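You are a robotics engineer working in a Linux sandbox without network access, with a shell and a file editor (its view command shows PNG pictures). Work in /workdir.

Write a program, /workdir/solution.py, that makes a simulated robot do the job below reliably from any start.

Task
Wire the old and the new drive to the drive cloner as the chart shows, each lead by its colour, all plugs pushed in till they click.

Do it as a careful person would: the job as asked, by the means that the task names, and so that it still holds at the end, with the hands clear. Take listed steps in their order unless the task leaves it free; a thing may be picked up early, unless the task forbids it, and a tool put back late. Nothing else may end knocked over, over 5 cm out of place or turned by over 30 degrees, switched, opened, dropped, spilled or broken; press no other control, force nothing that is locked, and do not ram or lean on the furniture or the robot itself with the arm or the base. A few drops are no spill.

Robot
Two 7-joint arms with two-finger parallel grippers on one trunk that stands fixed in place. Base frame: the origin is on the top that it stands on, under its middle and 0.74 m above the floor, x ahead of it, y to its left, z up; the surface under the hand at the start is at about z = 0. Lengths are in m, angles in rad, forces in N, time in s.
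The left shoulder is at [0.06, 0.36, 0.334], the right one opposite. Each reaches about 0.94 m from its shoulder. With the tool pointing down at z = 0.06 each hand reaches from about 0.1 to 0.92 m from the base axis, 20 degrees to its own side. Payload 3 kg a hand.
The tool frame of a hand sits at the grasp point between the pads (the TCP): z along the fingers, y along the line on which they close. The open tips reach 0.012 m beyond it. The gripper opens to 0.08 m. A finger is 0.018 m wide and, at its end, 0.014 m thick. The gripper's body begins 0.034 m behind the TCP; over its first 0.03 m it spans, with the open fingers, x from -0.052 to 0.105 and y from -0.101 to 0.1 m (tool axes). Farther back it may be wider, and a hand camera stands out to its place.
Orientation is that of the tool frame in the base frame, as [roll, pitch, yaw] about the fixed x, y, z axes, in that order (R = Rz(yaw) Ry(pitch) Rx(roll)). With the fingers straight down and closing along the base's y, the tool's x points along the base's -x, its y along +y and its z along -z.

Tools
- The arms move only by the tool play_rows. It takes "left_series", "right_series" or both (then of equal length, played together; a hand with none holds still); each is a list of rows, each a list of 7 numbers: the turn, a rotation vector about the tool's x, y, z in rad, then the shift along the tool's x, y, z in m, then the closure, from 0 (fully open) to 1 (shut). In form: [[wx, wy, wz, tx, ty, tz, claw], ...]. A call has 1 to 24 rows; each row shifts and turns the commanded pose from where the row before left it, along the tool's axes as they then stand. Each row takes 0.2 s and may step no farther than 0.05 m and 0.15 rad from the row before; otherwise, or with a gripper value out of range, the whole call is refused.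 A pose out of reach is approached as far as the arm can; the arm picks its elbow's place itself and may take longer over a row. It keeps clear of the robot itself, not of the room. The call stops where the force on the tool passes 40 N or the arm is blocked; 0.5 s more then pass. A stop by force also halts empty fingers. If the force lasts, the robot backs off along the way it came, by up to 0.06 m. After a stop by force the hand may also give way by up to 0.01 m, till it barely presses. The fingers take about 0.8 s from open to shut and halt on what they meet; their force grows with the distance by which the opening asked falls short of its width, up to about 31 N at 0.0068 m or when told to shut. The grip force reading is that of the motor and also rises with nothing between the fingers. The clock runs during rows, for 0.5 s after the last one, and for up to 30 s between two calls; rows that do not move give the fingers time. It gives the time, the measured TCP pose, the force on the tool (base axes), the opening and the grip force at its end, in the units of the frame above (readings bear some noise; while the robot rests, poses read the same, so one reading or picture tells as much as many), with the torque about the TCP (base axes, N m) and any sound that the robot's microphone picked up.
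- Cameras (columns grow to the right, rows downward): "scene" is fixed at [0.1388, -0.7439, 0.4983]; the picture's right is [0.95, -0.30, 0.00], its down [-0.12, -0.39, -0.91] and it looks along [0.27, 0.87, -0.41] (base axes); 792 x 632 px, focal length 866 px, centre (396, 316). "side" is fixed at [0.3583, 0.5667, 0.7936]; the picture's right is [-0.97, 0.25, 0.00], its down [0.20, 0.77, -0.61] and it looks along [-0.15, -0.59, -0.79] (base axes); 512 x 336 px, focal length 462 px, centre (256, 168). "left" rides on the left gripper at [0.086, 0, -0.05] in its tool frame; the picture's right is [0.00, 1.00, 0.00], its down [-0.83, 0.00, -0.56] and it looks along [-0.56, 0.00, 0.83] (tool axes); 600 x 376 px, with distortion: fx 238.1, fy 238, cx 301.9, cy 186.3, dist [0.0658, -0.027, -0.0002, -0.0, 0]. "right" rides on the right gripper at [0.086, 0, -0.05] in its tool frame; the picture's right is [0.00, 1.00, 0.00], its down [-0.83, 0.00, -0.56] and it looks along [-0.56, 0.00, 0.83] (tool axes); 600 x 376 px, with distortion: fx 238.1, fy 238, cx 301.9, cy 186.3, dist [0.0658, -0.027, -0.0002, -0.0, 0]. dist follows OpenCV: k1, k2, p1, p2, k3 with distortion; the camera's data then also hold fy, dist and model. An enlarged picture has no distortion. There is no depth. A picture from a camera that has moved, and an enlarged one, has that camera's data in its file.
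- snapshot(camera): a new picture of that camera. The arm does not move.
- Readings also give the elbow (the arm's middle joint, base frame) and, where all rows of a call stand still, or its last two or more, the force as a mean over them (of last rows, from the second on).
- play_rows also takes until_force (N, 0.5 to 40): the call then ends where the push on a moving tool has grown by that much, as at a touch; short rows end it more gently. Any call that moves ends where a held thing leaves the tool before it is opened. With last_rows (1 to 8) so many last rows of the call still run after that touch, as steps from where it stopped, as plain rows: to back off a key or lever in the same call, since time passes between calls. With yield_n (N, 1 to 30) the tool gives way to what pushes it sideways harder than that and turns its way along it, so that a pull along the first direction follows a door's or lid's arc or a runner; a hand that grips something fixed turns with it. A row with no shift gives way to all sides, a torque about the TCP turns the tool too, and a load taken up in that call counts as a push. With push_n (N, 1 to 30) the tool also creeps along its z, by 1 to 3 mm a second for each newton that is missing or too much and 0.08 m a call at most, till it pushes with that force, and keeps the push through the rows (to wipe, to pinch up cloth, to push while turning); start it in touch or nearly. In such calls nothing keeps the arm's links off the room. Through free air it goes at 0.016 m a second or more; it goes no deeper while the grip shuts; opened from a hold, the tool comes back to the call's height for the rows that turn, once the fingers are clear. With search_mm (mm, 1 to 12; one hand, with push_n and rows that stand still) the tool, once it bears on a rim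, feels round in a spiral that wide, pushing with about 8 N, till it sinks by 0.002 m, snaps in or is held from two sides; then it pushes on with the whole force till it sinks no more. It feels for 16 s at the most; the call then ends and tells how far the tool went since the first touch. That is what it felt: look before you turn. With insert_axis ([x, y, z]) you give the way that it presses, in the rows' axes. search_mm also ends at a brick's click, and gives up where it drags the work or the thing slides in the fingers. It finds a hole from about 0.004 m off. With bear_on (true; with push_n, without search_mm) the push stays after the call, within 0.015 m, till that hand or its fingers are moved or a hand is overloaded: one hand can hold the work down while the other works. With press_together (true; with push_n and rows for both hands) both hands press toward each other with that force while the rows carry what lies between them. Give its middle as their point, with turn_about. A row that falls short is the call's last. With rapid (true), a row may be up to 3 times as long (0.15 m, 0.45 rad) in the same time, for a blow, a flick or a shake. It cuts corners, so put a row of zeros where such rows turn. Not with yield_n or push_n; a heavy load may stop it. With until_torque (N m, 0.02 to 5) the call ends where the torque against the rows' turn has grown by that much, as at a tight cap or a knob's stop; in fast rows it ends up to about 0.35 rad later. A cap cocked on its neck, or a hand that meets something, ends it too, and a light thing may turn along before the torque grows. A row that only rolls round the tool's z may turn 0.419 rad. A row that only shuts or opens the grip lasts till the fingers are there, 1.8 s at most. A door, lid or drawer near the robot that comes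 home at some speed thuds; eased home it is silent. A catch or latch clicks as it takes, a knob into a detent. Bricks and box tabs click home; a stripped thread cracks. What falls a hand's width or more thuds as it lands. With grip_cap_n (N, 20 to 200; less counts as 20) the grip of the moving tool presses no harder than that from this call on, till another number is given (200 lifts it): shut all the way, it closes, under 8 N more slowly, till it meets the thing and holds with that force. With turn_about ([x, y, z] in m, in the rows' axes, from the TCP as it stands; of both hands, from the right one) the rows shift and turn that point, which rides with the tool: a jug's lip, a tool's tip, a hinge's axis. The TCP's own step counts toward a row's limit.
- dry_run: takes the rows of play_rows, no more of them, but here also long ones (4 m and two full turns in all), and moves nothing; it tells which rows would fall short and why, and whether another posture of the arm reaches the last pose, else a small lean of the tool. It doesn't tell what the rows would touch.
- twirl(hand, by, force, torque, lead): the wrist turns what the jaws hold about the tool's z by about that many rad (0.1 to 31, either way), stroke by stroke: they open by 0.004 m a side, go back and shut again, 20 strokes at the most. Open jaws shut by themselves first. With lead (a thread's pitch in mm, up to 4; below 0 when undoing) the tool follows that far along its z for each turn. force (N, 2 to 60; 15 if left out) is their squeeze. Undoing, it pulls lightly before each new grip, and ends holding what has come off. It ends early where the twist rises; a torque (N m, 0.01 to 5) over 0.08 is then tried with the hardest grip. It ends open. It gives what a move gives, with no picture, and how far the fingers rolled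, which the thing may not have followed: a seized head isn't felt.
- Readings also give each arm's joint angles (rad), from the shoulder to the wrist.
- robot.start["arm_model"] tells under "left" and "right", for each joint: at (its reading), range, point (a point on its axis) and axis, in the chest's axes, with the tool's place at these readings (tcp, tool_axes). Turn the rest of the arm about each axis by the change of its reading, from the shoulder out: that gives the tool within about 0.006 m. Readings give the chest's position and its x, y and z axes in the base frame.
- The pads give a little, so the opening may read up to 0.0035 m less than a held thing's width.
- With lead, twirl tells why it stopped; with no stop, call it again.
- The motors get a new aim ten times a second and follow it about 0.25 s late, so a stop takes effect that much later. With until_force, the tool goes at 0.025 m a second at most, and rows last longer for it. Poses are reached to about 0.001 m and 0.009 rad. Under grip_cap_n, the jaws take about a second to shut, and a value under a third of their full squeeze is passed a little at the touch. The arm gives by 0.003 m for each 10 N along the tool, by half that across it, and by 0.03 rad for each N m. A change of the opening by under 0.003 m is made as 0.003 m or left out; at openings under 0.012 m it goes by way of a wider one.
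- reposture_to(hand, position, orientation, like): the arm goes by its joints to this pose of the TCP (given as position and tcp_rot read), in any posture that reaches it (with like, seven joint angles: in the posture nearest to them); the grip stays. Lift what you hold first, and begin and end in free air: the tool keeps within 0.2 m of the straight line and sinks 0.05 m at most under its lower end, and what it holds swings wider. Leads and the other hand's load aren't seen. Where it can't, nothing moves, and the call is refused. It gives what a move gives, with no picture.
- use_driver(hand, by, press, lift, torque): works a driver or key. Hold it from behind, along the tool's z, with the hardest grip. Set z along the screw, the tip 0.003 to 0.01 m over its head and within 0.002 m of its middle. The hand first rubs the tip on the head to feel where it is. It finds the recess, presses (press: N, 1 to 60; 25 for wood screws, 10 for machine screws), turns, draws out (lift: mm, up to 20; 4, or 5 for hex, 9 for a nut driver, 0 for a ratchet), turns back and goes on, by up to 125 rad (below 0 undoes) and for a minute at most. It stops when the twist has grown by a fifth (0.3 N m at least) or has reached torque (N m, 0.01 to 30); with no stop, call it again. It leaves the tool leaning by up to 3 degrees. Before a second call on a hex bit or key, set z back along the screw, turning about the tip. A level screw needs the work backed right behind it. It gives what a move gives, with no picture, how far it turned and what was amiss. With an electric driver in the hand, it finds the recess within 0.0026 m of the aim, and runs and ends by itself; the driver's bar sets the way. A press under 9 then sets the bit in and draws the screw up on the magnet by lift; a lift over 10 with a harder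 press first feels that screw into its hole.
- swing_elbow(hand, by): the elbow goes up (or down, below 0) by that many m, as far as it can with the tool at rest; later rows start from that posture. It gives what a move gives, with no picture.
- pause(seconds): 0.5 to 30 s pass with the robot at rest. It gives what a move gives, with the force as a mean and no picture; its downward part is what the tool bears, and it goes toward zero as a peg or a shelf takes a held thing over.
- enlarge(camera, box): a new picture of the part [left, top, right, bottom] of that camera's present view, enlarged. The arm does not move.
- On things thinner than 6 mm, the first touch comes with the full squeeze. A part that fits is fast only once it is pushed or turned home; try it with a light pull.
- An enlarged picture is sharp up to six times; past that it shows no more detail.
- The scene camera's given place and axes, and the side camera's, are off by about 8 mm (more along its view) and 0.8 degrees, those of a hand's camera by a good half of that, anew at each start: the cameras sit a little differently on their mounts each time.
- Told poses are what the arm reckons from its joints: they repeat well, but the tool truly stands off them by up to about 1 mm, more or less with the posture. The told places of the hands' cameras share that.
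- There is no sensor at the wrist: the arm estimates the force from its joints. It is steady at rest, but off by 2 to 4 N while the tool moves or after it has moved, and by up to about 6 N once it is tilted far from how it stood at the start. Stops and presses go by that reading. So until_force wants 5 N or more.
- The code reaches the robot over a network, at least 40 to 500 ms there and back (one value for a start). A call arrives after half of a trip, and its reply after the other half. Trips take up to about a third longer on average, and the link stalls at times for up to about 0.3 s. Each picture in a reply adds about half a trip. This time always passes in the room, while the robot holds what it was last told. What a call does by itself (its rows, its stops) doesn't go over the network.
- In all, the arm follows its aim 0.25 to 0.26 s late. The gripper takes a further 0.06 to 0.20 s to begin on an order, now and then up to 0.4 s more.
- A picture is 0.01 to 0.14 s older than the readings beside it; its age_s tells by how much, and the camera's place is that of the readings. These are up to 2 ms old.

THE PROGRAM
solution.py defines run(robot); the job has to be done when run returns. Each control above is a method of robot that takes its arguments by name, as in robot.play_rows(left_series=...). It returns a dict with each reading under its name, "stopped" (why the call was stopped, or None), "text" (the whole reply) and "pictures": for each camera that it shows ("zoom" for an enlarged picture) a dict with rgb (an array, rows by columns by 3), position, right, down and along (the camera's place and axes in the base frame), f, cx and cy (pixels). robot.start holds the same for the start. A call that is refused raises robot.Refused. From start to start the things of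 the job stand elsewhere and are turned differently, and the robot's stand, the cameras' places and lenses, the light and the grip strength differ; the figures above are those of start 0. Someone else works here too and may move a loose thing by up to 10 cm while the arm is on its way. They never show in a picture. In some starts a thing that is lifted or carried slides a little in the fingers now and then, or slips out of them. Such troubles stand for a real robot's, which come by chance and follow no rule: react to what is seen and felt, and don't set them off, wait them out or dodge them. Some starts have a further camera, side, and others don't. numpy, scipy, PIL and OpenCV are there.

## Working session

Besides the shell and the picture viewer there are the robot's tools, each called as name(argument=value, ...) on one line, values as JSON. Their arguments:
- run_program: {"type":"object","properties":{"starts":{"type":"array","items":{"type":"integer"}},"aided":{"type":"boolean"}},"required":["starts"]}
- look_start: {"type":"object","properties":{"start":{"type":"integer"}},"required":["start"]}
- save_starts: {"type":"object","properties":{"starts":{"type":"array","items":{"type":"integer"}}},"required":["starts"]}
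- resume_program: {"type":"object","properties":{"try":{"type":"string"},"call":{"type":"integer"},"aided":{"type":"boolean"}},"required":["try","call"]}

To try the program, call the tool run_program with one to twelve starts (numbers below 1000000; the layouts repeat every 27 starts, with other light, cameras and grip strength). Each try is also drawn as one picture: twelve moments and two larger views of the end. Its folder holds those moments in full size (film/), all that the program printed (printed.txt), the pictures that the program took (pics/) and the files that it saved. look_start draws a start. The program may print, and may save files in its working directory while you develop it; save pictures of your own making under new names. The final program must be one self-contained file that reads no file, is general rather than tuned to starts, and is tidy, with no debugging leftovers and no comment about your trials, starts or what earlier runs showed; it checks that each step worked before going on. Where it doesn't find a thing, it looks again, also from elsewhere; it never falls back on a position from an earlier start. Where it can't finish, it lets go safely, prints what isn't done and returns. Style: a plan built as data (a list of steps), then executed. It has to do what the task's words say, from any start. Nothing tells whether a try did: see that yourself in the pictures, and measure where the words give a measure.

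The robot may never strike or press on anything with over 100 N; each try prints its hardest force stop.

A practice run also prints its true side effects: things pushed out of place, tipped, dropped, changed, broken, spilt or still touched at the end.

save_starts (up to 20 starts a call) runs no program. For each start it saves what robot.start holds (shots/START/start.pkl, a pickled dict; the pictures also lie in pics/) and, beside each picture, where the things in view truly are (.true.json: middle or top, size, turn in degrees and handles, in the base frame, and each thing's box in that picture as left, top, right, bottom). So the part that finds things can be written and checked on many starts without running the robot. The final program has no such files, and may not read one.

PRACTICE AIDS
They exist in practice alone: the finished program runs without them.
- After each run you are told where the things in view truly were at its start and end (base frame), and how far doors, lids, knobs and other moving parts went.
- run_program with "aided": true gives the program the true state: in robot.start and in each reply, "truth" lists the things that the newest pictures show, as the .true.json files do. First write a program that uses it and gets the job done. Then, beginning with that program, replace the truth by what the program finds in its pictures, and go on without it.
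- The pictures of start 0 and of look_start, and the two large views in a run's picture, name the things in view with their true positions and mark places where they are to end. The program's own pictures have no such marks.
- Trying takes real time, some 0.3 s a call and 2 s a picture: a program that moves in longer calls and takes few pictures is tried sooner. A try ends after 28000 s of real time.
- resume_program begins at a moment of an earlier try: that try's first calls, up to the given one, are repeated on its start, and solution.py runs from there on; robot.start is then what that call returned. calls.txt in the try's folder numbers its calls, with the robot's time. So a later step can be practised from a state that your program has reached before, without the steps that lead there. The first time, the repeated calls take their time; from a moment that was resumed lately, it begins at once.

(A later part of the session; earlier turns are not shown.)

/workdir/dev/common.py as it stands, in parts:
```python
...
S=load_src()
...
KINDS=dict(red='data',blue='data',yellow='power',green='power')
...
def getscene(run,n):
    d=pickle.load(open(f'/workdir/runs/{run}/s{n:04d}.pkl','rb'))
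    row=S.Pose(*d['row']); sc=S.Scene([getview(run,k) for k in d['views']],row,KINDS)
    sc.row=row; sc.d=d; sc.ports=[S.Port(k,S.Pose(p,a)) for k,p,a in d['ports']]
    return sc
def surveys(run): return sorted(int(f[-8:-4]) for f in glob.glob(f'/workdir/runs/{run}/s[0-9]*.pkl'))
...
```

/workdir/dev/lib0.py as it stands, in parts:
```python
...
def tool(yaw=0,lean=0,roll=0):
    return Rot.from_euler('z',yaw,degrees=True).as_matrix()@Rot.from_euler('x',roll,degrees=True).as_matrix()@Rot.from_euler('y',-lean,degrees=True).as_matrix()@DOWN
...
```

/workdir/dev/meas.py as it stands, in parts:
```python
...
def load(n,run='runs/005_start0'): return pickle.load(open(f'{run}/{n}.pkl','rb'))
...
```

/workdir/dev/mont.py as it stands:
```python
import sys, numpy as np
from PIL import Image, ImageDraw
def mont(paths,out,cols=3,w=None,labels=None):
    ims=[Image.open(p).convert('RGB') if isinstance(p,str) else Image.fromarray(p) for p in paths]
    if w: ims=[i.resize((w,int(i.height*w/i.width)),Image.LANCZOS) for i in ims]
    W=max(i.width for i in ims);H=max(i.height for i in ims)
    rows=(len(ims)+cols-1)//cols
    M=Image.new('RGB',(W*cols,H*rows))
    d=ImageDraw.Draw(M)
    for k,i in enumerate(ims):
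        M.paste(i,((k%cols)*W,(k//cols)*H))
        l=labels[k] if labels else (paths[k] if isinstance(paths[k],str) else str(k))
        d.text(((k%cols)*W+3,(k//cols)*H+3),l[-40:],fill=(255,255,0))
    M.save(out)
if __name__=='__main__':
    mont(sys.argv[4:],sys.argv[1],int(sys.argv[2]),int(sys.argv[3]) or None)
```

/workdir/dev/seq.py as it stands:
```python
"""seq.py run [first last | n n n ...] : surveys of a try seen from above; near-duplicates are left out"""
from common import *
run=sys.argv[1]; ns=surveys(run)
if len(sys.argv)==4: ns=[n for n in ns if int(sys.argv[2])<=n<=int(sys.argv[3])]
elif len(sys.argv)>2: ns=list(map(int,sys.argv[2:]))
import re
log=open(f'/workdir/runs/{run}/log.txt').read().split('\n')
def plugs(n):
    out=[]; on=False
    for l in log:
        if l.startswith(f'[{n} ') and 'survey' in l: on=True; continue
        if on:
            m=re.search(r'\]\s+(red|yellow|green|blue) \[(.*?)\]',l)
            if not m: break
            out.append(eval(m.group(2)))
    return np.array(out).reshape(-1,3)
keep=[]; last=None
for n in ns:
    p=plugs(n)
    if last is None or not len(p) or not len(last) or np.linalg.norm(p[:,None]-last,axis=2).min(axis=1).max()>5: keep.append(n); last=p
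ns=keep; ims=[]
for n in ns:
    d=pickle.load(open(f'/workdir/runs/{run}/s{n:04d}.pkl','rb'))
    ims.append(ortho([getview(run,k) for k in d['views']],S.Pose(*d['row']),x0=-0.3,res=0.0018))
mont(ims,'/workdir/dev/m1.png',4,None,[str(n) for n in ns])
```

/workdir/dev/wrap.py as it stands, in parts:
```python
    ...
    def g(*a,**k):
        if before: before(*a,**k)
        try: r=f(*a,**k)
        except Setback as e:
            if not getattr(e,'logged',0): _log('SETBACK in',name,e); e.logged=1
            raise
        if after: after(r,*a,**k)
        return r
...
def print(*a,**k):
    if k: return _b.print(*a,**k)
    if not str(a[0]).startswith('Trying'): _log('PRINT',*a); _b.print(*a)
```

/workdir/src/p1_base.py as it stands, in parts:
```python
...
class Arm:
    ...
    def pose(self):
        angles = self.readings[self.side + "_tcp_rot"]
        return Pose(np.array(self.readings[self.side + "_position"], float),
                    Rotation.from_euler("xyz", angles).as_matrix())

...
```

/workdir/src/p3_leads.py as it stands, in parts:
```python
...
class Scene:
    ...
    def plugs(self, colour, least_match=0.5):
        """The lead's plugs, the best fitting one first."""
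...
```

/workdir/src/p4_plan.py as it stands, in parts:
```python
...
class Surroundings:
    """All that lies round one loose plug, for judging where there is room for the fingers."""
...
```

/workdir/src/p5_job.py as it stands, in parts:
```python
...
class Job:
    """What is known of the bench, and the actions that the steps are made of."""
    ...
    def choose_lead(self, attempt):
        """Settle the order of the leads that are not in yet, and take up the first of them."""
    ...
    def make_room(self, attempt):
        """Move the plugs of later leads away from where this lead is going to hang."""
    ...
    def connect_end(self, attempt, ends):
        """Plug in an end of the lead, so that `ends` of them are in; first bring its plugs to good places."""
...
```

```bash
cd /workdir && cat > dev/t10.py <<'E'
"""t10.py run n : decisions of the planner on a saved survey"""
from common import *
import time
run=sys.argv[1]; n=int(sys.argv[2]) if len(sys.argv)>2 else surveys(run)[0]
sc=getscene(run,n)
class R:
    start=pickle.load(open('/workdir/shots/0/start.pkl','rb'))
    class Refused(Exception): pass
job=S.Job(R); job.row=sc.row; job.scene=sc
for a in job.arms: a.ports=sc.ports
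job.wiring='red yellow yellow red blue green green blue'.split(); job.kinds=KINDS
job.order=sc.d.get('order',list(S.COLOURS)); job.clicked=set(sc.d['clicked']); job.tried=list(sc.d.get('tried',[]))
mm=lambda v:np.round(np.asarray(v)*1000).tolist()
class Done(Exception): pass
def take(g): print('TAKE',job.arm.side,g.plug.colour,mm(g.plug.pose.place),'slack',g.slack,'clash %.1f cost %.1f'%(g.clash,g.cost),mm(g.tool.place),round(np.degrees(g.tool.facing))); raise Done
job.take=take; job.park=lambda a:None
op=S.Surroundings.open_place
def op2(su,g,arm,mg):
    r=op(su,g,arm,mg); print('   opt',g.plug.colour,mm(g.plug.pose.place),arm.side,'slack %.3f grip %.1f place %.1f'%(g.slack,g.cost,r[0]),r[1] and (mm(r[1].place-g.tool.place),round(np.degrees(r[1].facing-g.tool.facing)))); return r
S.Surroundings.open_place=op2
for c in S.COLOURS:
    for p in sc.plugs(c,0.2): print(c,mm(p.pose.place),round(np.degrees(p.pose.yaw)),'%.2f'%p.match)
t=time.time()
try:
    if len(sys.argv)>3: job.colour=sys.argv[3]
    else: job.choose_lead(0)
    print(job.order,job.colour)
    job.make_room(0); print('room ok'); job.connect_end(0,1); job.connect_end(0,2)
except Done: pass
print('%.1fs'%(time.time()-t))
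E
cd dev && python t10.py 012_start0 && python t10.py 012_start13
```

```text
red [294.0, 169.0, 5.0] 17 0.99
red [269.0, 256.0, 5.0] 16 0.98
yellow [258.0, 120.0, 5.0] 4 0.97
yellow [262.0, 30.0, 5.0] 1 0.97
green [294.0, -27.0, 5.0] -17 0.99
green [333.0, 56.0, 5.0] -21 0.98
blue [269.0, -84.0, 5.0] -17 0.98
blue [243.0, -170.0, 5.0] -17 0.94
['yellow', 'blue', 'green', 'red'] yellow
   opt green [333.0, 56.0, 5.0] left slack 0.015 grip 0.7 place 8.8 ([-110.0, -10.0, 1.0], 10)
   opt green [333.0, 56.0, 5.0] right slack 0.015 grip 0.7 place 8.8 ([-110.0, -10.0, 1.0], 10)
   opt green [333.0, 56.0, 5.0] left slack 0.020 grip 0.8 place 10.0 ([-110.0, -10.0, 1.0], 10)
   opt green [333.0, 56.0, 5.0] right slack 0.020 grip 0.8 place 10.0 ([-110.0, -10.0, 1.0], 10)
   opt green [333.0, 56.0, 5.0] left slack 0.040 grip 1.3 place 10.3 ([-110.0, -10.0, 1.0], 10)
   opt green [333.0, 56.0, 5.0] right slack 0.040 grip 1.3 place 10.3 ([-110.0, -10.0, 1.0], 10)
   opt green [333.0, 56.0, 5.0] left slack 0.060 grip 3.3 place 9.7 ([-110.0, -0.0, 1.0], 10)
   opt green [333.0, 56.0, 5.0] right slack 0.060 grip 3.3 place 9.7 ([-110.0, -0.0, 1.0], 10)
   opt green [333.0, 56.0, 5.0] left slack 0.090 grip 6.6 place 19.9 ([-10.0, -20.0, 1.0], 7)
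   opt green [333.0, 56.0, 5.0] right slack 0.090 grip 6.6 place 19.9 ([-100.0, 10.0, 1.0], 7)
   opt green [333.0, 56.0, 5.0] left slack 0.115 grip 7.6 place 22.7 ([-10.0, -20.0, 1.0], -11)
   opt green [333.0, 56.0, 5.0] right slack 0.115 grip 7.6 place 22.7 ([-10.0, -20.0, 1.0], -11)
   opt green [333.0, 56.0, 5.0] left slack 0.130 grip 3.5 place 23.0 ([-10.0, -20.0, 1.0], -10)
   opt green [333.0, 56.0, 5.0] right slack 0.130 grip 3.5 place 23.0 ([-10.0, -20.0, 1.0], -10)
   opt green [333.0, 56.0, 5.0] left slack 0.140 grip 3.8 place 24.4 ([0.0, -20.0, 1.0], -13)
   opt green [333.0, 56.0, 5.0] right slack 0.140 grip 3.8 place 24.4 ([0.0, -20.0, 1.0], -13)
   opt red [294.0, 169.0, 5.0] left slack 0.000 grip 0.0 place 14.3 ([10.0, 30.0, -1.0], -17)
   opt red [294.0, 169.0, 5.0] right slack 0.000 grip 0.0 place 1.1 ([-110.0, -0.0, -1.0], -17)
   opt red [294.0, 169.0, 5.0] left slack 0.010 grip 0.6 place 15.8 ([30.0, 40.0, 1.0], -17)
   opt red [294.0, 169.0, 5.0] right slack 0.010 grip 0.6 place 1.8 ([-120.0, -10.0, 1.0], -17)
TAKE right red [294.0, 169.0, 5.0] slack 0.0 clash 0.0 cost 0.0 [291.0, 168.0, 14.0] 17
4.2s
red [390.0, 321.0, 5.0] -7 1.00
red [380.0, 231.0, 6.0] -7 1.00
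yellow [382.0, 25.0, 6.0] -1 0.98
yellow [386.0, 115.0, 5.0] 2 0.97
green [307.0, 22.0, 5.0] -3 0.99
green [318.0, 108.0, 5.0] 1 0.97
blue [283.0, -27.0, 5.0] -32 0.99
blue [258.0, -115.0, 5.0] -35 0.98
['yellow', 'blue', 'green', 'red'] yellow
   opt green [318.0, 108.0, 5.0] left slack 0.000 grip 0.3 place 5.2 ([-20.0, -20.0, -3.0], -1)
   opt green [318.0, 108.0, 5.0] right slack 0.000 grip 0.3 place 5.2 ([-20.0, -20.0, -3.0], -1)
   opt green [318.0, 108.0, 5.0] left slack 0.065 grip 1.9 place 5.6 ([-20.0, -20.0, 1.0], 2)
   opt green [318.0, 108.0, 5.0] right slack 0.065 grip 1.9 place 5.6 ([-20.0, -20.0, 1.0], 2)
   opt green [318.0, 108.0, 5.0] left slack 0.080 grip 2.3 place 5.7 ([-20.0, -20.0, 1.0], 2)
   opt green [318.0, 108.0, 5.0] right slack 0.080 grip 2.3 place 5.7 ([-20.0, -20.0, 1.0], 2)
   opt green [318.0, 108.0, 5.0] left slack 0.100 grip 2.8 place 5.7 ([-20.0, -20.0, 1.0], -2)
   opt green [318.0, 108.0, 5.0] right slack 0.100 grip 2.8 place 5.7 ([-20.0, -20.0, 1.0], -2)
   opt green [318.0, 108.0, 5.0] left slack 0.120 grip 3.3 place 6.8 ([-20.0, -20.0, 1.0], -9)
   opt green [318.0, 108.0, 5.0] right slack 0.120 grip 3.3 place 6.6 ([-30.0, -20.0, 1.0], -9)
   opt green [318.0, 108.0, 5.0] right slack 0.140 grip 3.8 place 9.8 ([-20.0, -20.0, 1.0], -17)
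   opt red [380.0, 231.0, 6.0] left slack 0.010 grip 0.6 place 10.9 ([-20.0, 20.0, 1.0], 7)
   opt red [380.0, 231.0, 6.0] right slack 0.010 grip 0.6 place 3.6 ([-110.0, -0.0, 1.0], 7)
   opt red [380.0, 231.0, 6.0] left slack 0.020 grip 0.8 place 12.4 ([-10.0, 20.0, 1.0], 7)
   opt red [380.0, 231.0, 6.0] right slack 0.020 grip 0.8 place 5.6 ([-80.0, 10.0, 1.0], 7)
   opt red [380.0, 231.0, 6.0] left slack 0.040 grip 1.3 place 16.6 ([10.0, 20.0, 1.0], 2)
   opt red [380.0, 231.0, 6.0] right slack 0.040 grip 1.3 place 6.0 ([-60.0, 20.0, 1.0], 2)
   opt red [380.0, 231.0, 6.0] left slack 0.060 grip 1.8 place 21.1 ([20.0, 20.0, 1.0], 3)
   opt red [380.0, 231.0, 6.0] right slack 0.060 grip 1.8 place 9.0 ([-50.0, 20.0, 1.0], 3)
   opt red [380.0, 231.0, 6.0] right slack 0.080 grip 2.3 place 12.5 ([-20.0, 20.0, 1.0], 5)
   opt red [380.0, 231.0, 6.0] right slack 0.100 grip 2.8 place 15.9 ([-0.0, 20.0, 1.0], 8)
TAKE right red [380.0, 231.0, 6.0] slack 0.01 clash 0.0 cost 0.6 [350.0, 235.0, 12.0] -7
3.6s
```

run_program(starts=[0,13,8,20])

```text
start 0: the program ran to its end; ended at 728 s after 400 calls; force stops 0; side effects: none; picture: runs/015_start0/film.png
truly, at the start (base frame, m): yellow power lead middle [0.168, 0.071, 0.004]; yellow plug middle [0.258, 0.12, 0.005], turned -87.0 degrees; yellow plug middle [0.263, 0.03, 0.005], turned -88.0 degrees; red data lead middle [0.192, 0.187, 0.003]; red plug middle [0.269, 0.256, 0.005], turned -74.0 degrees; red plug middle [0.294, 0.169, 0.005], turned -74.0 degrees; blue data lead middle [0.168, -0.1, 0.003]; blue plug middle [0.269, -0.084, 0.005], turned -107.0 degrees; blue plug middle [0.243, -0.17, 0.005], turned -107.0 degrees; green power lead middle [0.227, 0.046, 0.003]; green plug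 middle [0.333, 0.056, 0.005], turned -111.0 degrees; green plug middle [0.294, -0.027, 0.005], turned -107.0 degrees; wiring chart middle [0.599, -0.019, 0.133], turned -90.0 degrees
truly, at the end (base frame, m): yellow power lead middle [0.306, 0.073, 0.049]; yellow plug middle [0.352, 0.169, 0.036], turned -88.0 degrees; yellow plug middle [0.352, 0.072, 0.036], turned -89.0 degrees; red data lead middle [0.275, 0.127, 0.024]; red plug middle [0.352, 0.23, 0.036], turned -89.0 degrees; red plug middle [0.352, 0.025, 0.036], turned -90.0 degrees; blue data lead middle [0.274, -0.127, 0.024]; blue plug middle [0.352, -0.025, 0.036], turned -89.0 degrees; blue plug middle [0.352, -0.23, 0.036], turned -91.0 degrees; green power lead middle [0.261, -0.12, 0.023]; green plug middle [0.352, -0.072, 0.036], turned -90.0 degrees; green plug middle [0.352, -0.17, 0.036], turned -90.0 degrees; thumb nut middle [0.185, -0.696, 0.102], turned -90.0 degrees; fan guard middle [0.165, -0.676, 0.091], turned -90.0 degrees; new filter middle [0.165, -0.676, 0.083], turned -90.0 degrees; leaflet middle [0.444, -0.7, 0.133], turned -90.0 degrees
All plugs are in.

start 13: the program ran to its end; ended at 665 s after 447 calls; force stops 0; side effects: none; picture: runs/015_start13/film.png
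truly, at the start (base frame, m): yellow power lead middle [0.296, 0.076, 0.008]; yellow plug middle [0.387, 0.115, 0.005], turned -88.0 degrees; yellow plug middle [0.383, 0.025, 0.005], turned -90.0 degrees; red data lead middle [0.293, 0.287, 0.003]; red plug middle [0.39, 0.321, 0.005], turned -96.0 degrees; red plug middle [0.38, 0.231, 0.005], turned -96.0 degrees; blue data lead middle [0.19, -0.027, 0.003]; blue plug middle [0.283, -0.028, 0.005], turned -122.0 degrees; blue plug middle [0.258, -0.116, 0.005], turned -125.0 degrees; green power lead middle [0.22, 0.071, 0.003]; green plug middle [0.318, 0.108, 0.005], turned -90.0 degrees; green plug middle [0.307, 0.022, 0.005], turned -93.0 degrees; wiring chart middle [0.644, 0.05, 0.133], turned -90.0 degrees
truly, at the end (base frame, m): yellow power lead middle [0.316, 0.177, 0.023]; yellow plug middle [0.402, 0.22, 0.036], turned -90.0 degrees; yellow plug middle [0.402, 0.122, 0.036], turned -91.0 degrees; red data lead middle [0.323, 0.176, 0.032]; red plug middle [0.402, 0.28, 0.037], turned -90.0 degrees; red plug middle [0.402, 0.075, 0.036], turned -91.0 degrees; blue data lead middle [0.324, -0.077, 0.024]; blue plug middle [0.402, 0.025, 0.036], turned -89.0 degrees; blue plug middle [0.402, -0.18, 0.036], turned -91.0 degrees; green power lead middle [0.311, -0.07, 0.023]; green plug middle [0.402, -0.022, 0.036], turned -90.0 degrees; green plug middle [0.402, -0.12, 0.036], turned -90.0 degrees; thumb nut middle [0.235, -0.646, 0.102], turned -90.0 degrees; fan guard middle [0.215, -0.626, 0.091], turned -90.0 degrees; new filter middle [0.215, -0.626, 0.083], turned -90.0 degrees; new fan middle [0.215, -0.626, 0.069], turned -90.0 degrees
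All plugs are in.

start 8: the program ran to its end; ended at 892 s after 717 calls; force stops 0; side effects: none; picture: runs/015_start8/film.png
truly, at the start (base frame, m): yellow power lead middle [0.219, 0.102, 0.003]; yellow plug middle [0.319, 0.126, 0.005], turned -102.0 degrees; yellow plug middle [0.3, 0.038, 0.005], turned -102.0 degrees; red data lead middle [0.134, 0.164, 0.003]; red plug middle [0.233, 0.193, 0.005], turned -100.0 degrees; red plug middle [0.218, 0.104, 0.006], turned -99.0 degrees; blue data lead middle [0.111, -0.149, 0.003]; blue plug middle [0.177, -0.069, 0.005], turned -65.0 degrees; blue plug middle [0.212, -0.148, 0.005], turned -63.0 degrees; green power lead middle [0.204, -0.061, 0.003]; green plug middle [0.293, -0.01, 0.005], turned -85.0 degrees; green plug middle [0.299, -0.1, 0.005], turned -86.0 degrees; wiring chart middle [0.594, -0.014, 0.133], turned -89.0 degrees
truly, at the end (base frame, m): yellow power lead middle [0.262, 0.121, 0.022]; yellow plug middle [0.352, 0.17, 0.036], turned -90.0 degrees; yellow plug middle [0.352, 0.072, 0.036], turned -90.0 degrees; red data lead middle [0.206, 0.23, 0.012]; red plug middle [0.352, 0.23, 0.036], turned -90.0 degrees; red plug middle [0.151, 0.121, 0.005], turned -155.0 degrees; blue data lead middle [0.275, -0.127, 0.023]; blue plug middle [0.352, -0.025, 0.036], turned -90.0 degrees; blue plug middle [0.352, -0.23, 0.036], turned -91.0 degrees; green power lead middle [0.262, -0.118, 0.022]; green plug middle [0.352, -0.072, 0.036], turned -90.0 degrees; green plug middle [0.352, -0.17, 0.036], turned -90.0 degrees; thumb nut middle [0.185, -0.696, 0.102], turned -90.0 degrees; thumb nut middle [0.145, -0.656, 0.102], turned -90.0 degrees; fan guard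 middle [0.165, -0.676, 0.091], turned -90.0 degrees; new filter middle [0.165, -0.676, 0.083], turned -90.0 degrees
Not done: no plug sits in port 4 (from the left).

start 20: the program ran to its end; ended at 906 s after 544 calls; force stops 1, the hardest at 40 N; side effects: none; picture: runs/015_start20/film.png
truly, at the start (base frame, m): yellow power lead middle [0.25, 0.081, 0.003]; yellow plug middle [0.353, 0.068, 0.005], turned -123.0 degrees; yellow plug middle [0.303, -0.008, 0.005], turned -123.0 degrees; red data lead middle [0.276, 0.287, 0.003]; red plug middle [0.378, 0.272, 0.005], turned -124.0 degrees; red plug middle [0.327, 0.198, 0.005], turned -124.0 degrees; blue data lead middle [0.272, -0.36, 0.003]; blue plug middle [0.346, -0.288, 0.005], turned -72.0 degrees; blue plug middle [0.374, -0.374, 0.005], turned -72.0 degrees; green power lead middle [0.297, -0.072, 0.003]; green plug middle [0.394, -0.033, 0.005], turned -95.0 degrees; green plug middle [0.386, -0.122, 0.005], turned -95.0 degrees; wiring chart middle [0.648, -0.052, 0.133], turned -90.0 degrees
truly, at the end (base frame, m): yellow power lead middle [0.312, 0.071, 0.02]; yellow plug middle [0.402, 0.12, 0.036], turned -90.0 degrees; yellow plug middle [0.402, 0.022, 0.036], turned -90.0 degrees; red data lead middle [0.325, 0.078, 0.027]; red plug middle [0.402, 0.18, 0.036], turned -89.0 degrees; red plug middle [0.402, -0.025, 0.037], turned -90.0 degrees; blue data lead middle [0.323, -0.176, 0.027]; blue plug middle [0.402, -0.075, 0.037], turned -89.0 degrees; blue plug middle [0.402, -0.279, 0.036], turned -92.0 degrees; green power lead middle [0.351, -0.126, 0.051]; green plug middle [0.402, -0.122, 0.036], turned -90.0 degrees; green plug middle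 [0.402, -0.22, 0.036], turned -91.0 degrees; thumb nut middle [0.235, -0.746, 0.102], turned -90.0 degrees; thumb nut middle [0.195, -0.706, 0.102], turned -90.0 degrees; fan guard middle [0.215, -0.726, 0.091], turned -90.0 degrees; new filter middle [0.215, -0.726, 0.083], turned -90.0 degrees
All plugs are in.
```

```bash
cd /workdir && grep -v '\]        ' runs/015_start8/log.txt | cut -c1-210 | grep -v ' fit ' | head -150; cd dev; python seq.py 015_start8
```

```text
[26 t=28] ports left mount [1.3, 0.8, 3.3, 2.4, -7.9, 3.7] [[364.9, 230.3, 35.8], [364.9, 170.2, 35.8], [365.0, 72.2, 36.0], [365.1, 25.1, 36.0], [365.0, -24.9, 36.2], [365.0, -71.9, 36.3], [365.1, -169.8, 36.4
[44 t=48] ports right mount [-2.2, -1.1, -1.1, -5.1, 8.8, 1.2] [[365.3, 229.6, 36.2], [365.3, 169.7, 36.2], [365.2, 71.8, 36.2], [365.0, 24.8, 36.2], [365.1, -25.1, 36.1], [365.1, -72.1, 36.0], [364.9, -170.2, 
[48 t=51] wiring ['red', 'yellow', 'yellow', 'red', 'blue', 'green', 'green', 'blue']
[60 t=63] survey right [51, 54, 57, 60]
[60 t=63] #### order ['yellow', 'red', 'green', 'blue'] yellow
[60 t=63] DRAW [('red', 1)] True
[60 t=63] take right red [217.6, 103.4, 6.2] yaw -9 pitch -2 roll -4 m1.00 tool [214.6, 103.9, 14.8] yaw -9 lean 2 clash 0.0 cost 0.0 slack 0.000 strain 0.000
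[66 t=76]   took w 0.0163 [214.3, 104.2, 14.6] yaw -9 lean 2 [1.318, 0.499, -0.056, 2.389, 0.0, 0.246, 1.433]
[68 t=82]   play right [7] -> row 3 (right hand): TOUCH None [134.8, 143.5, 13.5] F [0.7, -0.1, 0.8] w 0.0163 []
[70 t=85]   drawn True [134.6, 143.6, 95.5] yaw -0 lean 2
[83 t=98] survey right [74, 77, 80, 83]
[83 t=98] == connect yellow 1 attempt 0
[83 t=98]   ways [(2, 'unease 0.000 clash 0.0', 'right')] awkward [0]
[83 t=98] DRAW [('yellow', 0)] False
[83 t=98] take right yellow [319.1, 126.3, 5.6] yaw -12 pitch -0 roll -0 m0.98 tool [289.8, 132.7, 12.5] yaw -13 lean -0 clash 0.0 cost 0.6 slack 0.010 strain 0.000
[89 t=109]   play right [7] -> row 8 (right hand): TOUCH None [289.4, 131.8, 12.2] F [-0.7, -0.9, 1.5] w 0.0158 []
[90 t=110]   took w 0.0029 [289.4, 131.8, 12.2] yaw -13 lean 0 [1.117, 0.59, 0.014, 2.196, -0.024, 0.36, 1.382]
[94 t=117]   drawn True [240.2, 153.5, 94.9] yaw -2 lean -0
[107 t=130] survey right [98, 101, 104, 107]
[107 t=130]   ways [(1, 'unease 0.001 clash 0.0', 'right'), (2, 'unease 0.000 clash 0.0', 'right')] awkward []
[107 t=130] PLUG into 2
[107 t=130] take right yellow [299.6, 38.4, 5.9] yaw -13 pitch 1 roll 1 m0.98 tool [294.7, 39.4, 14.3] yaw -13 lean 5 clash 0.0 cost 0.1 slack 0.000 strain 0.000
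[115 t=142]   took w 0.0242 [294.5, 39.1, 14.1] yaw -12 lean 5 [1.014, 0.466, -0.012, 2.47, -0.403, 0.19, 1.613]
[118 t=148]   hold [-5.4, 0.2, 9.7] pitch -4.9 rim [0.0, -0.4, 0.1]
[120 t=153]   play right [28, 4] -> row 5 (right hand): SANK snap [347.4, 71.6, 45.6] F [-0.8, -0.7, -1.1] w 0.0242 [[0.0065, 0.0003, 0.0003]]
[120 t=153]   pushed True short [1.1, 0.4, 0.0]
[123 t=156] == connect yellow 2 attempt 0
[136 t=169] survey right [127, 130, 133, 136]
[136 t=169]   ways [(1, 'unease 0.000 clash 0.0', 'right')] awkward []
[136 t=169] PLUG into 1
[136 t=169] take right yellow [284.9, 163.8, 6.0] yaw 20 pitch 1 roll 3 m0.97 tool [282.1, 162.7, 14.5] yaw 20 lean 5 clash 0.0 cost 0.0 slack 0.000 strain 0.000
[142 t=178]   took w 0.0242 [282.3, 162.8, 14.2] yaw 20 lean 4 [1.056, 0.627, 0.093, 2.135, -0.318, 0.342, 1.072]
[145 t=184]   hold [-2.8, 0.2, 9.1] pitch -4.8 rim None
[147 t=191]   play right [28, 4] -> row 5 (right hand): SANK snap [349.8, 169.7, 45.6] F [-2.5, 0.3, 0.3] w 0.0242 [[0.0072, -0.0005, 0.0005]]
[147 t=191]   pushed True short [0.7, 0.1, 0.5]
[163 t=206] survey right [154, 157, 160, 163]
[163 t=206] #### order ['yellow', 'red', 'green', 'blue'] red
[163 t=206] == connect red 1 attempt 0
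[163 t=206]   ways [(0, 'unease 0.014 clash 0.0', 'right')] awkward [1]
[163 t=206] DRAW [('red', 1)] False
[163 t=206]   drawn False [394.5, -220.2, 224.5] yaw -0 lean -43
[163 t=206] DRAW [('red', 0), ('red', 1)] True
[163 t=206]   drawn False [394.5, -220.2, 224.5] yaw -0 lean -43
[163 t=206] PLUG into 0
[163 t=206] take right red [225.0, 193.5, 5.9] yaw -34 pitch 2 roll -6 m0.91 tool [222.5, 195.2, 14.3] yaw -34 lean 6 clash 0.0 cost 0.0 slack 0.000 strain 0.001
[169 t=218]   took w 0.0163 [222.2, 195.2, 13.9] yaw -34 lean 6 [1.545, 0.672, -0.23, 2.04, 0.108, 0.485, 1.852]
[172 t=226]   hold [-2.4, 0.5, 8.8] pitch -6.1 rim [0.0, 0.2, 0.1]
[176 t=235]   play right [28, 4] -> row 5 (right hand): SANK snap [349.5, 229.7, 45.2] F [-1.3, -0.2, 0.6] w 0.0163 [[0.0065, 0.0003, 0.0005]]
[176 t=235]   pushed True short [0.2, 0.3, 0.3]
[179 t=238] == connect red 2 attempt 0
[192 t=250] survey right [183, 186, 189, 192]
[192 t=250]   ways [] awkward [1]
[192 t=250] DRAW [('red', 1)] False
[192 t=250] take right red [132.4, 110.5, 5.9] yaw -97 pitch 2 roll 5 m0.98 tool [136.4, 140.2, 12.5] yaw 82 lean -0 clash 0.0 cost 0.6 slack 0.010 strain 0.000
[197 t=260]   play right [7] -> row 8 (right hand): TOUCH None [136.5, 140.1, 12.2] F [0.0, -1.1, 1.5] w 0.0158 []
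[198 t=262]   took w 0.0029 [136.5, 140.1, 12.2] yaw 82 lean -0 [1.407, 0.531, 0.01, 2.327, -0.021, 0.284, 0.005]
[202 t=270]   drawn True [135.4, 139.8, 94.8] yaw 162 lean 0
[215 t=284] survey right [206, 209, 212, 215]
[215 t=284]   ways [] awkward [1]
[215 t=284] DRAW [('red', 1)] False
[215 t=284]   drawn False [394.3, -220.3, 224.4] yaw -0 lean -43
[215 t=284] SETBACK in connect_end there is no room to grip the red lead
[215 t=284] == connect red 2 attempt 1
[227 t=296] survey right [218, 221, 224, 227]
[227 t=296]   ways [] awkward [1]
[227 t=296] DRAW [('red', 1)] False
[227 t=296]   drawn False [238.1, 159.6, 230.9] yaw -0 lean -14
[227 t=296] SETBACK in connect_end there is no room to grip the red lead
[227 t=296] == connect red 2 attempt 2
[239 t=308] survey right [230, 233, 236, 239]
[239 t=308]   ways [] awkward [1]
[239 t=308] DRAW [('red', 1)] False
[239 t=308]   drawn False [337.6, -131.9, 239.1] yaw -0 lean -35
[239 t=308] SETBACK in connect_end there is no room to grip the red lead
[239 t=308] == connect red 2 attempt 3
[251 t=322] survey right [242, 245, 248, 251]
[251 t=322]   ways [] awkward [1]
[251 t=322] DRAW [('red', 1)] False
[251 t=322]   drawn False [272.4, 200.1, 245.5] yaw -0 lean -18
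[251 t=322] SETBACK in connect_end there is no room to grip the red lead
[251 t=322] == connect red 2 attempt 4
[263 t=334] survey right [254, 257, 260, 263]
[263 t=334]   ways [] awkward [1]
[263 t=334] DRAW [('red', 1)] False
[263 t=334]   drawn False [362.1, -176.1, 206.8] yaw 0 lean -38
[263 t=334] SETBACK in connect_end there is no room to grip the red lead
[275 t=347] survey right [266, 269, 272, 275]
[275 t=347] #### order ['yellow', 'green', 'blue', 'red'] green
[275 t=347] DRAW [('blue', 1)] True
[277 t=354] take left blue [212.2, -148.9, 5.7] yaw 27 pitch 1 roll 6 m0.99 tool [209.5, -150.2, 14.3] yaw 27 lean 5 clash 0.0 cost 0.0 slack 0.000 strain 0.000
[283 t=365]   took w 0.0163 [210.1, -148.9, 14.3] yaw 27 lean 5 [1.475, 0.574, -0.164, 2.232, -0.012, 0.36, 1.819]
[287 t=372]   drawn True [179.6, -159.1, 95.4] yaw -0 lean 5
[300 t=384] survey left [291, 294, 297, 300]
[300 t=384] == connect green 1 attempt 0
[300 t=384]   ways [(5, 'unease 0.016 clash 0.0', 'left'), (6, 'unease 0.029 clash 0.0', 'left')] awkward []
[300 t=384] DRAW [('green', 0), ('green', 1)] True
[300 t=384] take left green [300.1, -100.5, 6.1] yaw 4 pitch 1 roll 2 m0.99 tool [297.1, -100.7, 14.6] yaw 4 lean 5 clash 0.0 cost 0.0 slack 0.000 strain 0.000
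[306 t=395]   took w 0.0242 [296.6, -99.1, 14.5] yaw 4 lean 5 [1.025, 0.541, 0.044, 2.302, -0.356, 0.276, 1.471]
[308 t=399]   play left [7] -> row 3 (left hand): TOUCH None [266.7, -121.7, 14.7] F [0.4, -0.4, 0.7] w 0.0242 []
[310 t=402]   drawn True [267.2, -120.3, 95.2] yaw -0 lean 5
[323 t=414] survey left [314, 317, 320, 323]
[323 t=414]   ways [(5, 'unease 0.000 clash 0.0', 'left'), (6, 'unease 0.029 clash 0.0', 'left')] awkward []
[323 t=414] PLUG into 5
[323 t=414] take left green [293.2, -10.9, 5.5] yaw 5 pitch 0 roll -0 m1.00 tool [290.2, -11.2, 14.3] yaw 5 lean 4 clash 0.0 cost 0.0 slack 0.000 strain 0.000
[329 t=424]   took w 0.0242 [289.7, -9.7, 15.0] yaw 5 lean 4 [0.803, 0.438, 0.113, 2.531, -0.689, 0.176, 1.667]
[332 t=432]   hold [-2.1, 0.3, 10.3] pitch -5.5 rim [0.0, 0.3, -0.4]
[334 t=438]   play left [28, 4] -> row 5 (left hand): SANK snap [349.4, -71.9, 46.4] F [-2.0, 0.6, -1.2] w 0.0242 [[0.0071, 0.0006, 0.0006]]
[334 t=438]   pushed True short [0.1, 0.1, 0.4]
[337 t=441] == connect green 2 attempt 0
[350 t=453] survey left [341, 344, 347, 350]
[350 t=453]   ways [(6, 'unease 0.000 clash 0.0', 'left')] awkward []
[350 t=453] PLUG into 6
[350 t=453] take left green [287.3, -146.3, 6.3] yaw -7 pitch 0 roll 1 m0.98 tool [284.3, -146.0, 14.8] yaw -7 lean 4 clash 0.0 cost 0.0 slack 0.000 strain 0.000
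[356 t=463]   took w 0.0242 [283.0, -145.1, 14.4] yaw -6 lean 4 [1.068, 0.599, 0.068, 2.18, -0.316, 0.342, 1.309]
[359 t=469]   hold [-2.7, 0.0, 9.7] pitch -5.0 rim [0.0, 0.0, -0.6]
[361 t=476]   play left [28, 4] -> row 5 (left hand): SANK snap [348.8, -169.9, 45.5] F [-0.8, -1.4, -1.0] w 0.0242 [[0.007, 0.0005, 0.0001]]
[361 t=476]   pushed True short [0.0, -0.1, 0.2]
[377 t=491] survey left [368, 371, 374, 377]
[377 t=491] #### order ['yellow', 'green', 'blue', 'red'] blue
[377 t=491] == connect blue 1 attempt 0
[377 t=491]   ways [(4, 'unease 0.000 clash 3.1', 'left'), (7, 'unease 0.046 clash 0.0', 'left')] awkward [0]
[377 t=491] DRAW [('blue', 0)] False
[377 t=491] take left blue [238.5, -137.0, 6.2] yaw -22 pitch -1 roll 2 m0.96 tool [188.2, -115.0, 12.5] yaw -27 lean -0 clash 0.0 cost 1.2 slack 0.035 strain 0.000
[383 t=503]   took w 0.0029 [187.2, -113.6, 12.3] yaw -28 lean 0 [1.379, 0.51, -0.054, 2.377, 0.094, 0.258, 0.757]
[387 t=512]   drawn True [177.8, -25.1, 95.2] yaw -5 lean -0
[400 t=525] survey left [391, 394, 397, 400]
[400 t=525]   ways [(4, 'unease 0.001 clash 0.0', 'left'), (7, 'unease 0.000 clash 0.0', 'left')] awkward []
[400 t=525] PLUG into 7
[400 t=525] take left blue [197.6, -173.5, 5.8] yaw -27 pitch 1 roll 5 m0.98 tool [194.9, -172.2, 14.3] yaw -27 lean 5 clash 0.0 cost 0.0 slack 0.000 strain 0.000
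[408 t=537]   took w 0.0163 [194.3, -170.5, 14.5] yaw -27 lean 5 [1.316, 0.586, -0.002, 2.211, -0.208, 0.297, 1.047]
[411 t=547]   hold [-2.5, 0.2, 9.9] pitch -4.4 rim [-0.0, 0.0, -0.7]
[413 t=553]   play left [28, 4] -> row 5 (left hand): SANK snap [349.5, -230.1, 45.8] F [-1.4, -0.6, -0.7] w 0.0163 [[0.0072, 0.0006, 0.0004]]
[413 t=553]   pushed True short [0.3, -0.0, 0.1]
[416 t=555] == connect blue 2 attempt 0
[429 t=568] survey left [420, 423, 426, 429]
[429 t=568]   ways [(4, 'unease 0.000 clash 0.0', 'right')] awkward []
[431 t=574] PLUG into 4
[431 t=574] take right blue [241.0, -45.0, 6.1] yaw 57 pitch 3 roll 2 m0.98 tool [239.3, -47.5, 14.5] yaw 71 lean 7 clash 0.0 cost 0.5 slack 0.000 strain 0.000
[437 t=583]   took w 0.0163 [239.3, -46.5, 14.4] yaw 70 lean 7 [1.066, 0.382, -0.148, 2.805, -0.525, -0.18, 0.23]
[440 t=591]   hold [-2.4, 0.1, 9.6] pitch -7.0 rim None
[444 t=599]   play right [28, 4] -> row 5 (right hand): SANK snap [349.8, -25.7, 45.9] F [-2.2, -1.4, -0.5] w 0.0163 [[0.0075, -0.0006, 0.0004]]
[444 t=599]   pushed True short [1.0, -0.7, 0.5]
[485 t=644] survey left [476, 479, 482, 485]
[485 t=644] #### order ['yellow', 'green', 'blue', 'red'] red
[485 t=644] == connect red 1 attempt 0
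[485 t=644] == connect red 2 attempt 0
[485 t=644]   ways [] awkward [1]
[485 t=644] DRAW [('red', 1)] False
[485 t=644]   drawn False [394.9, 219.9, 224.2] yaw -0 lean -43
[485 t=644] SETBACK in connect_end there is no room to grip the red lead
```

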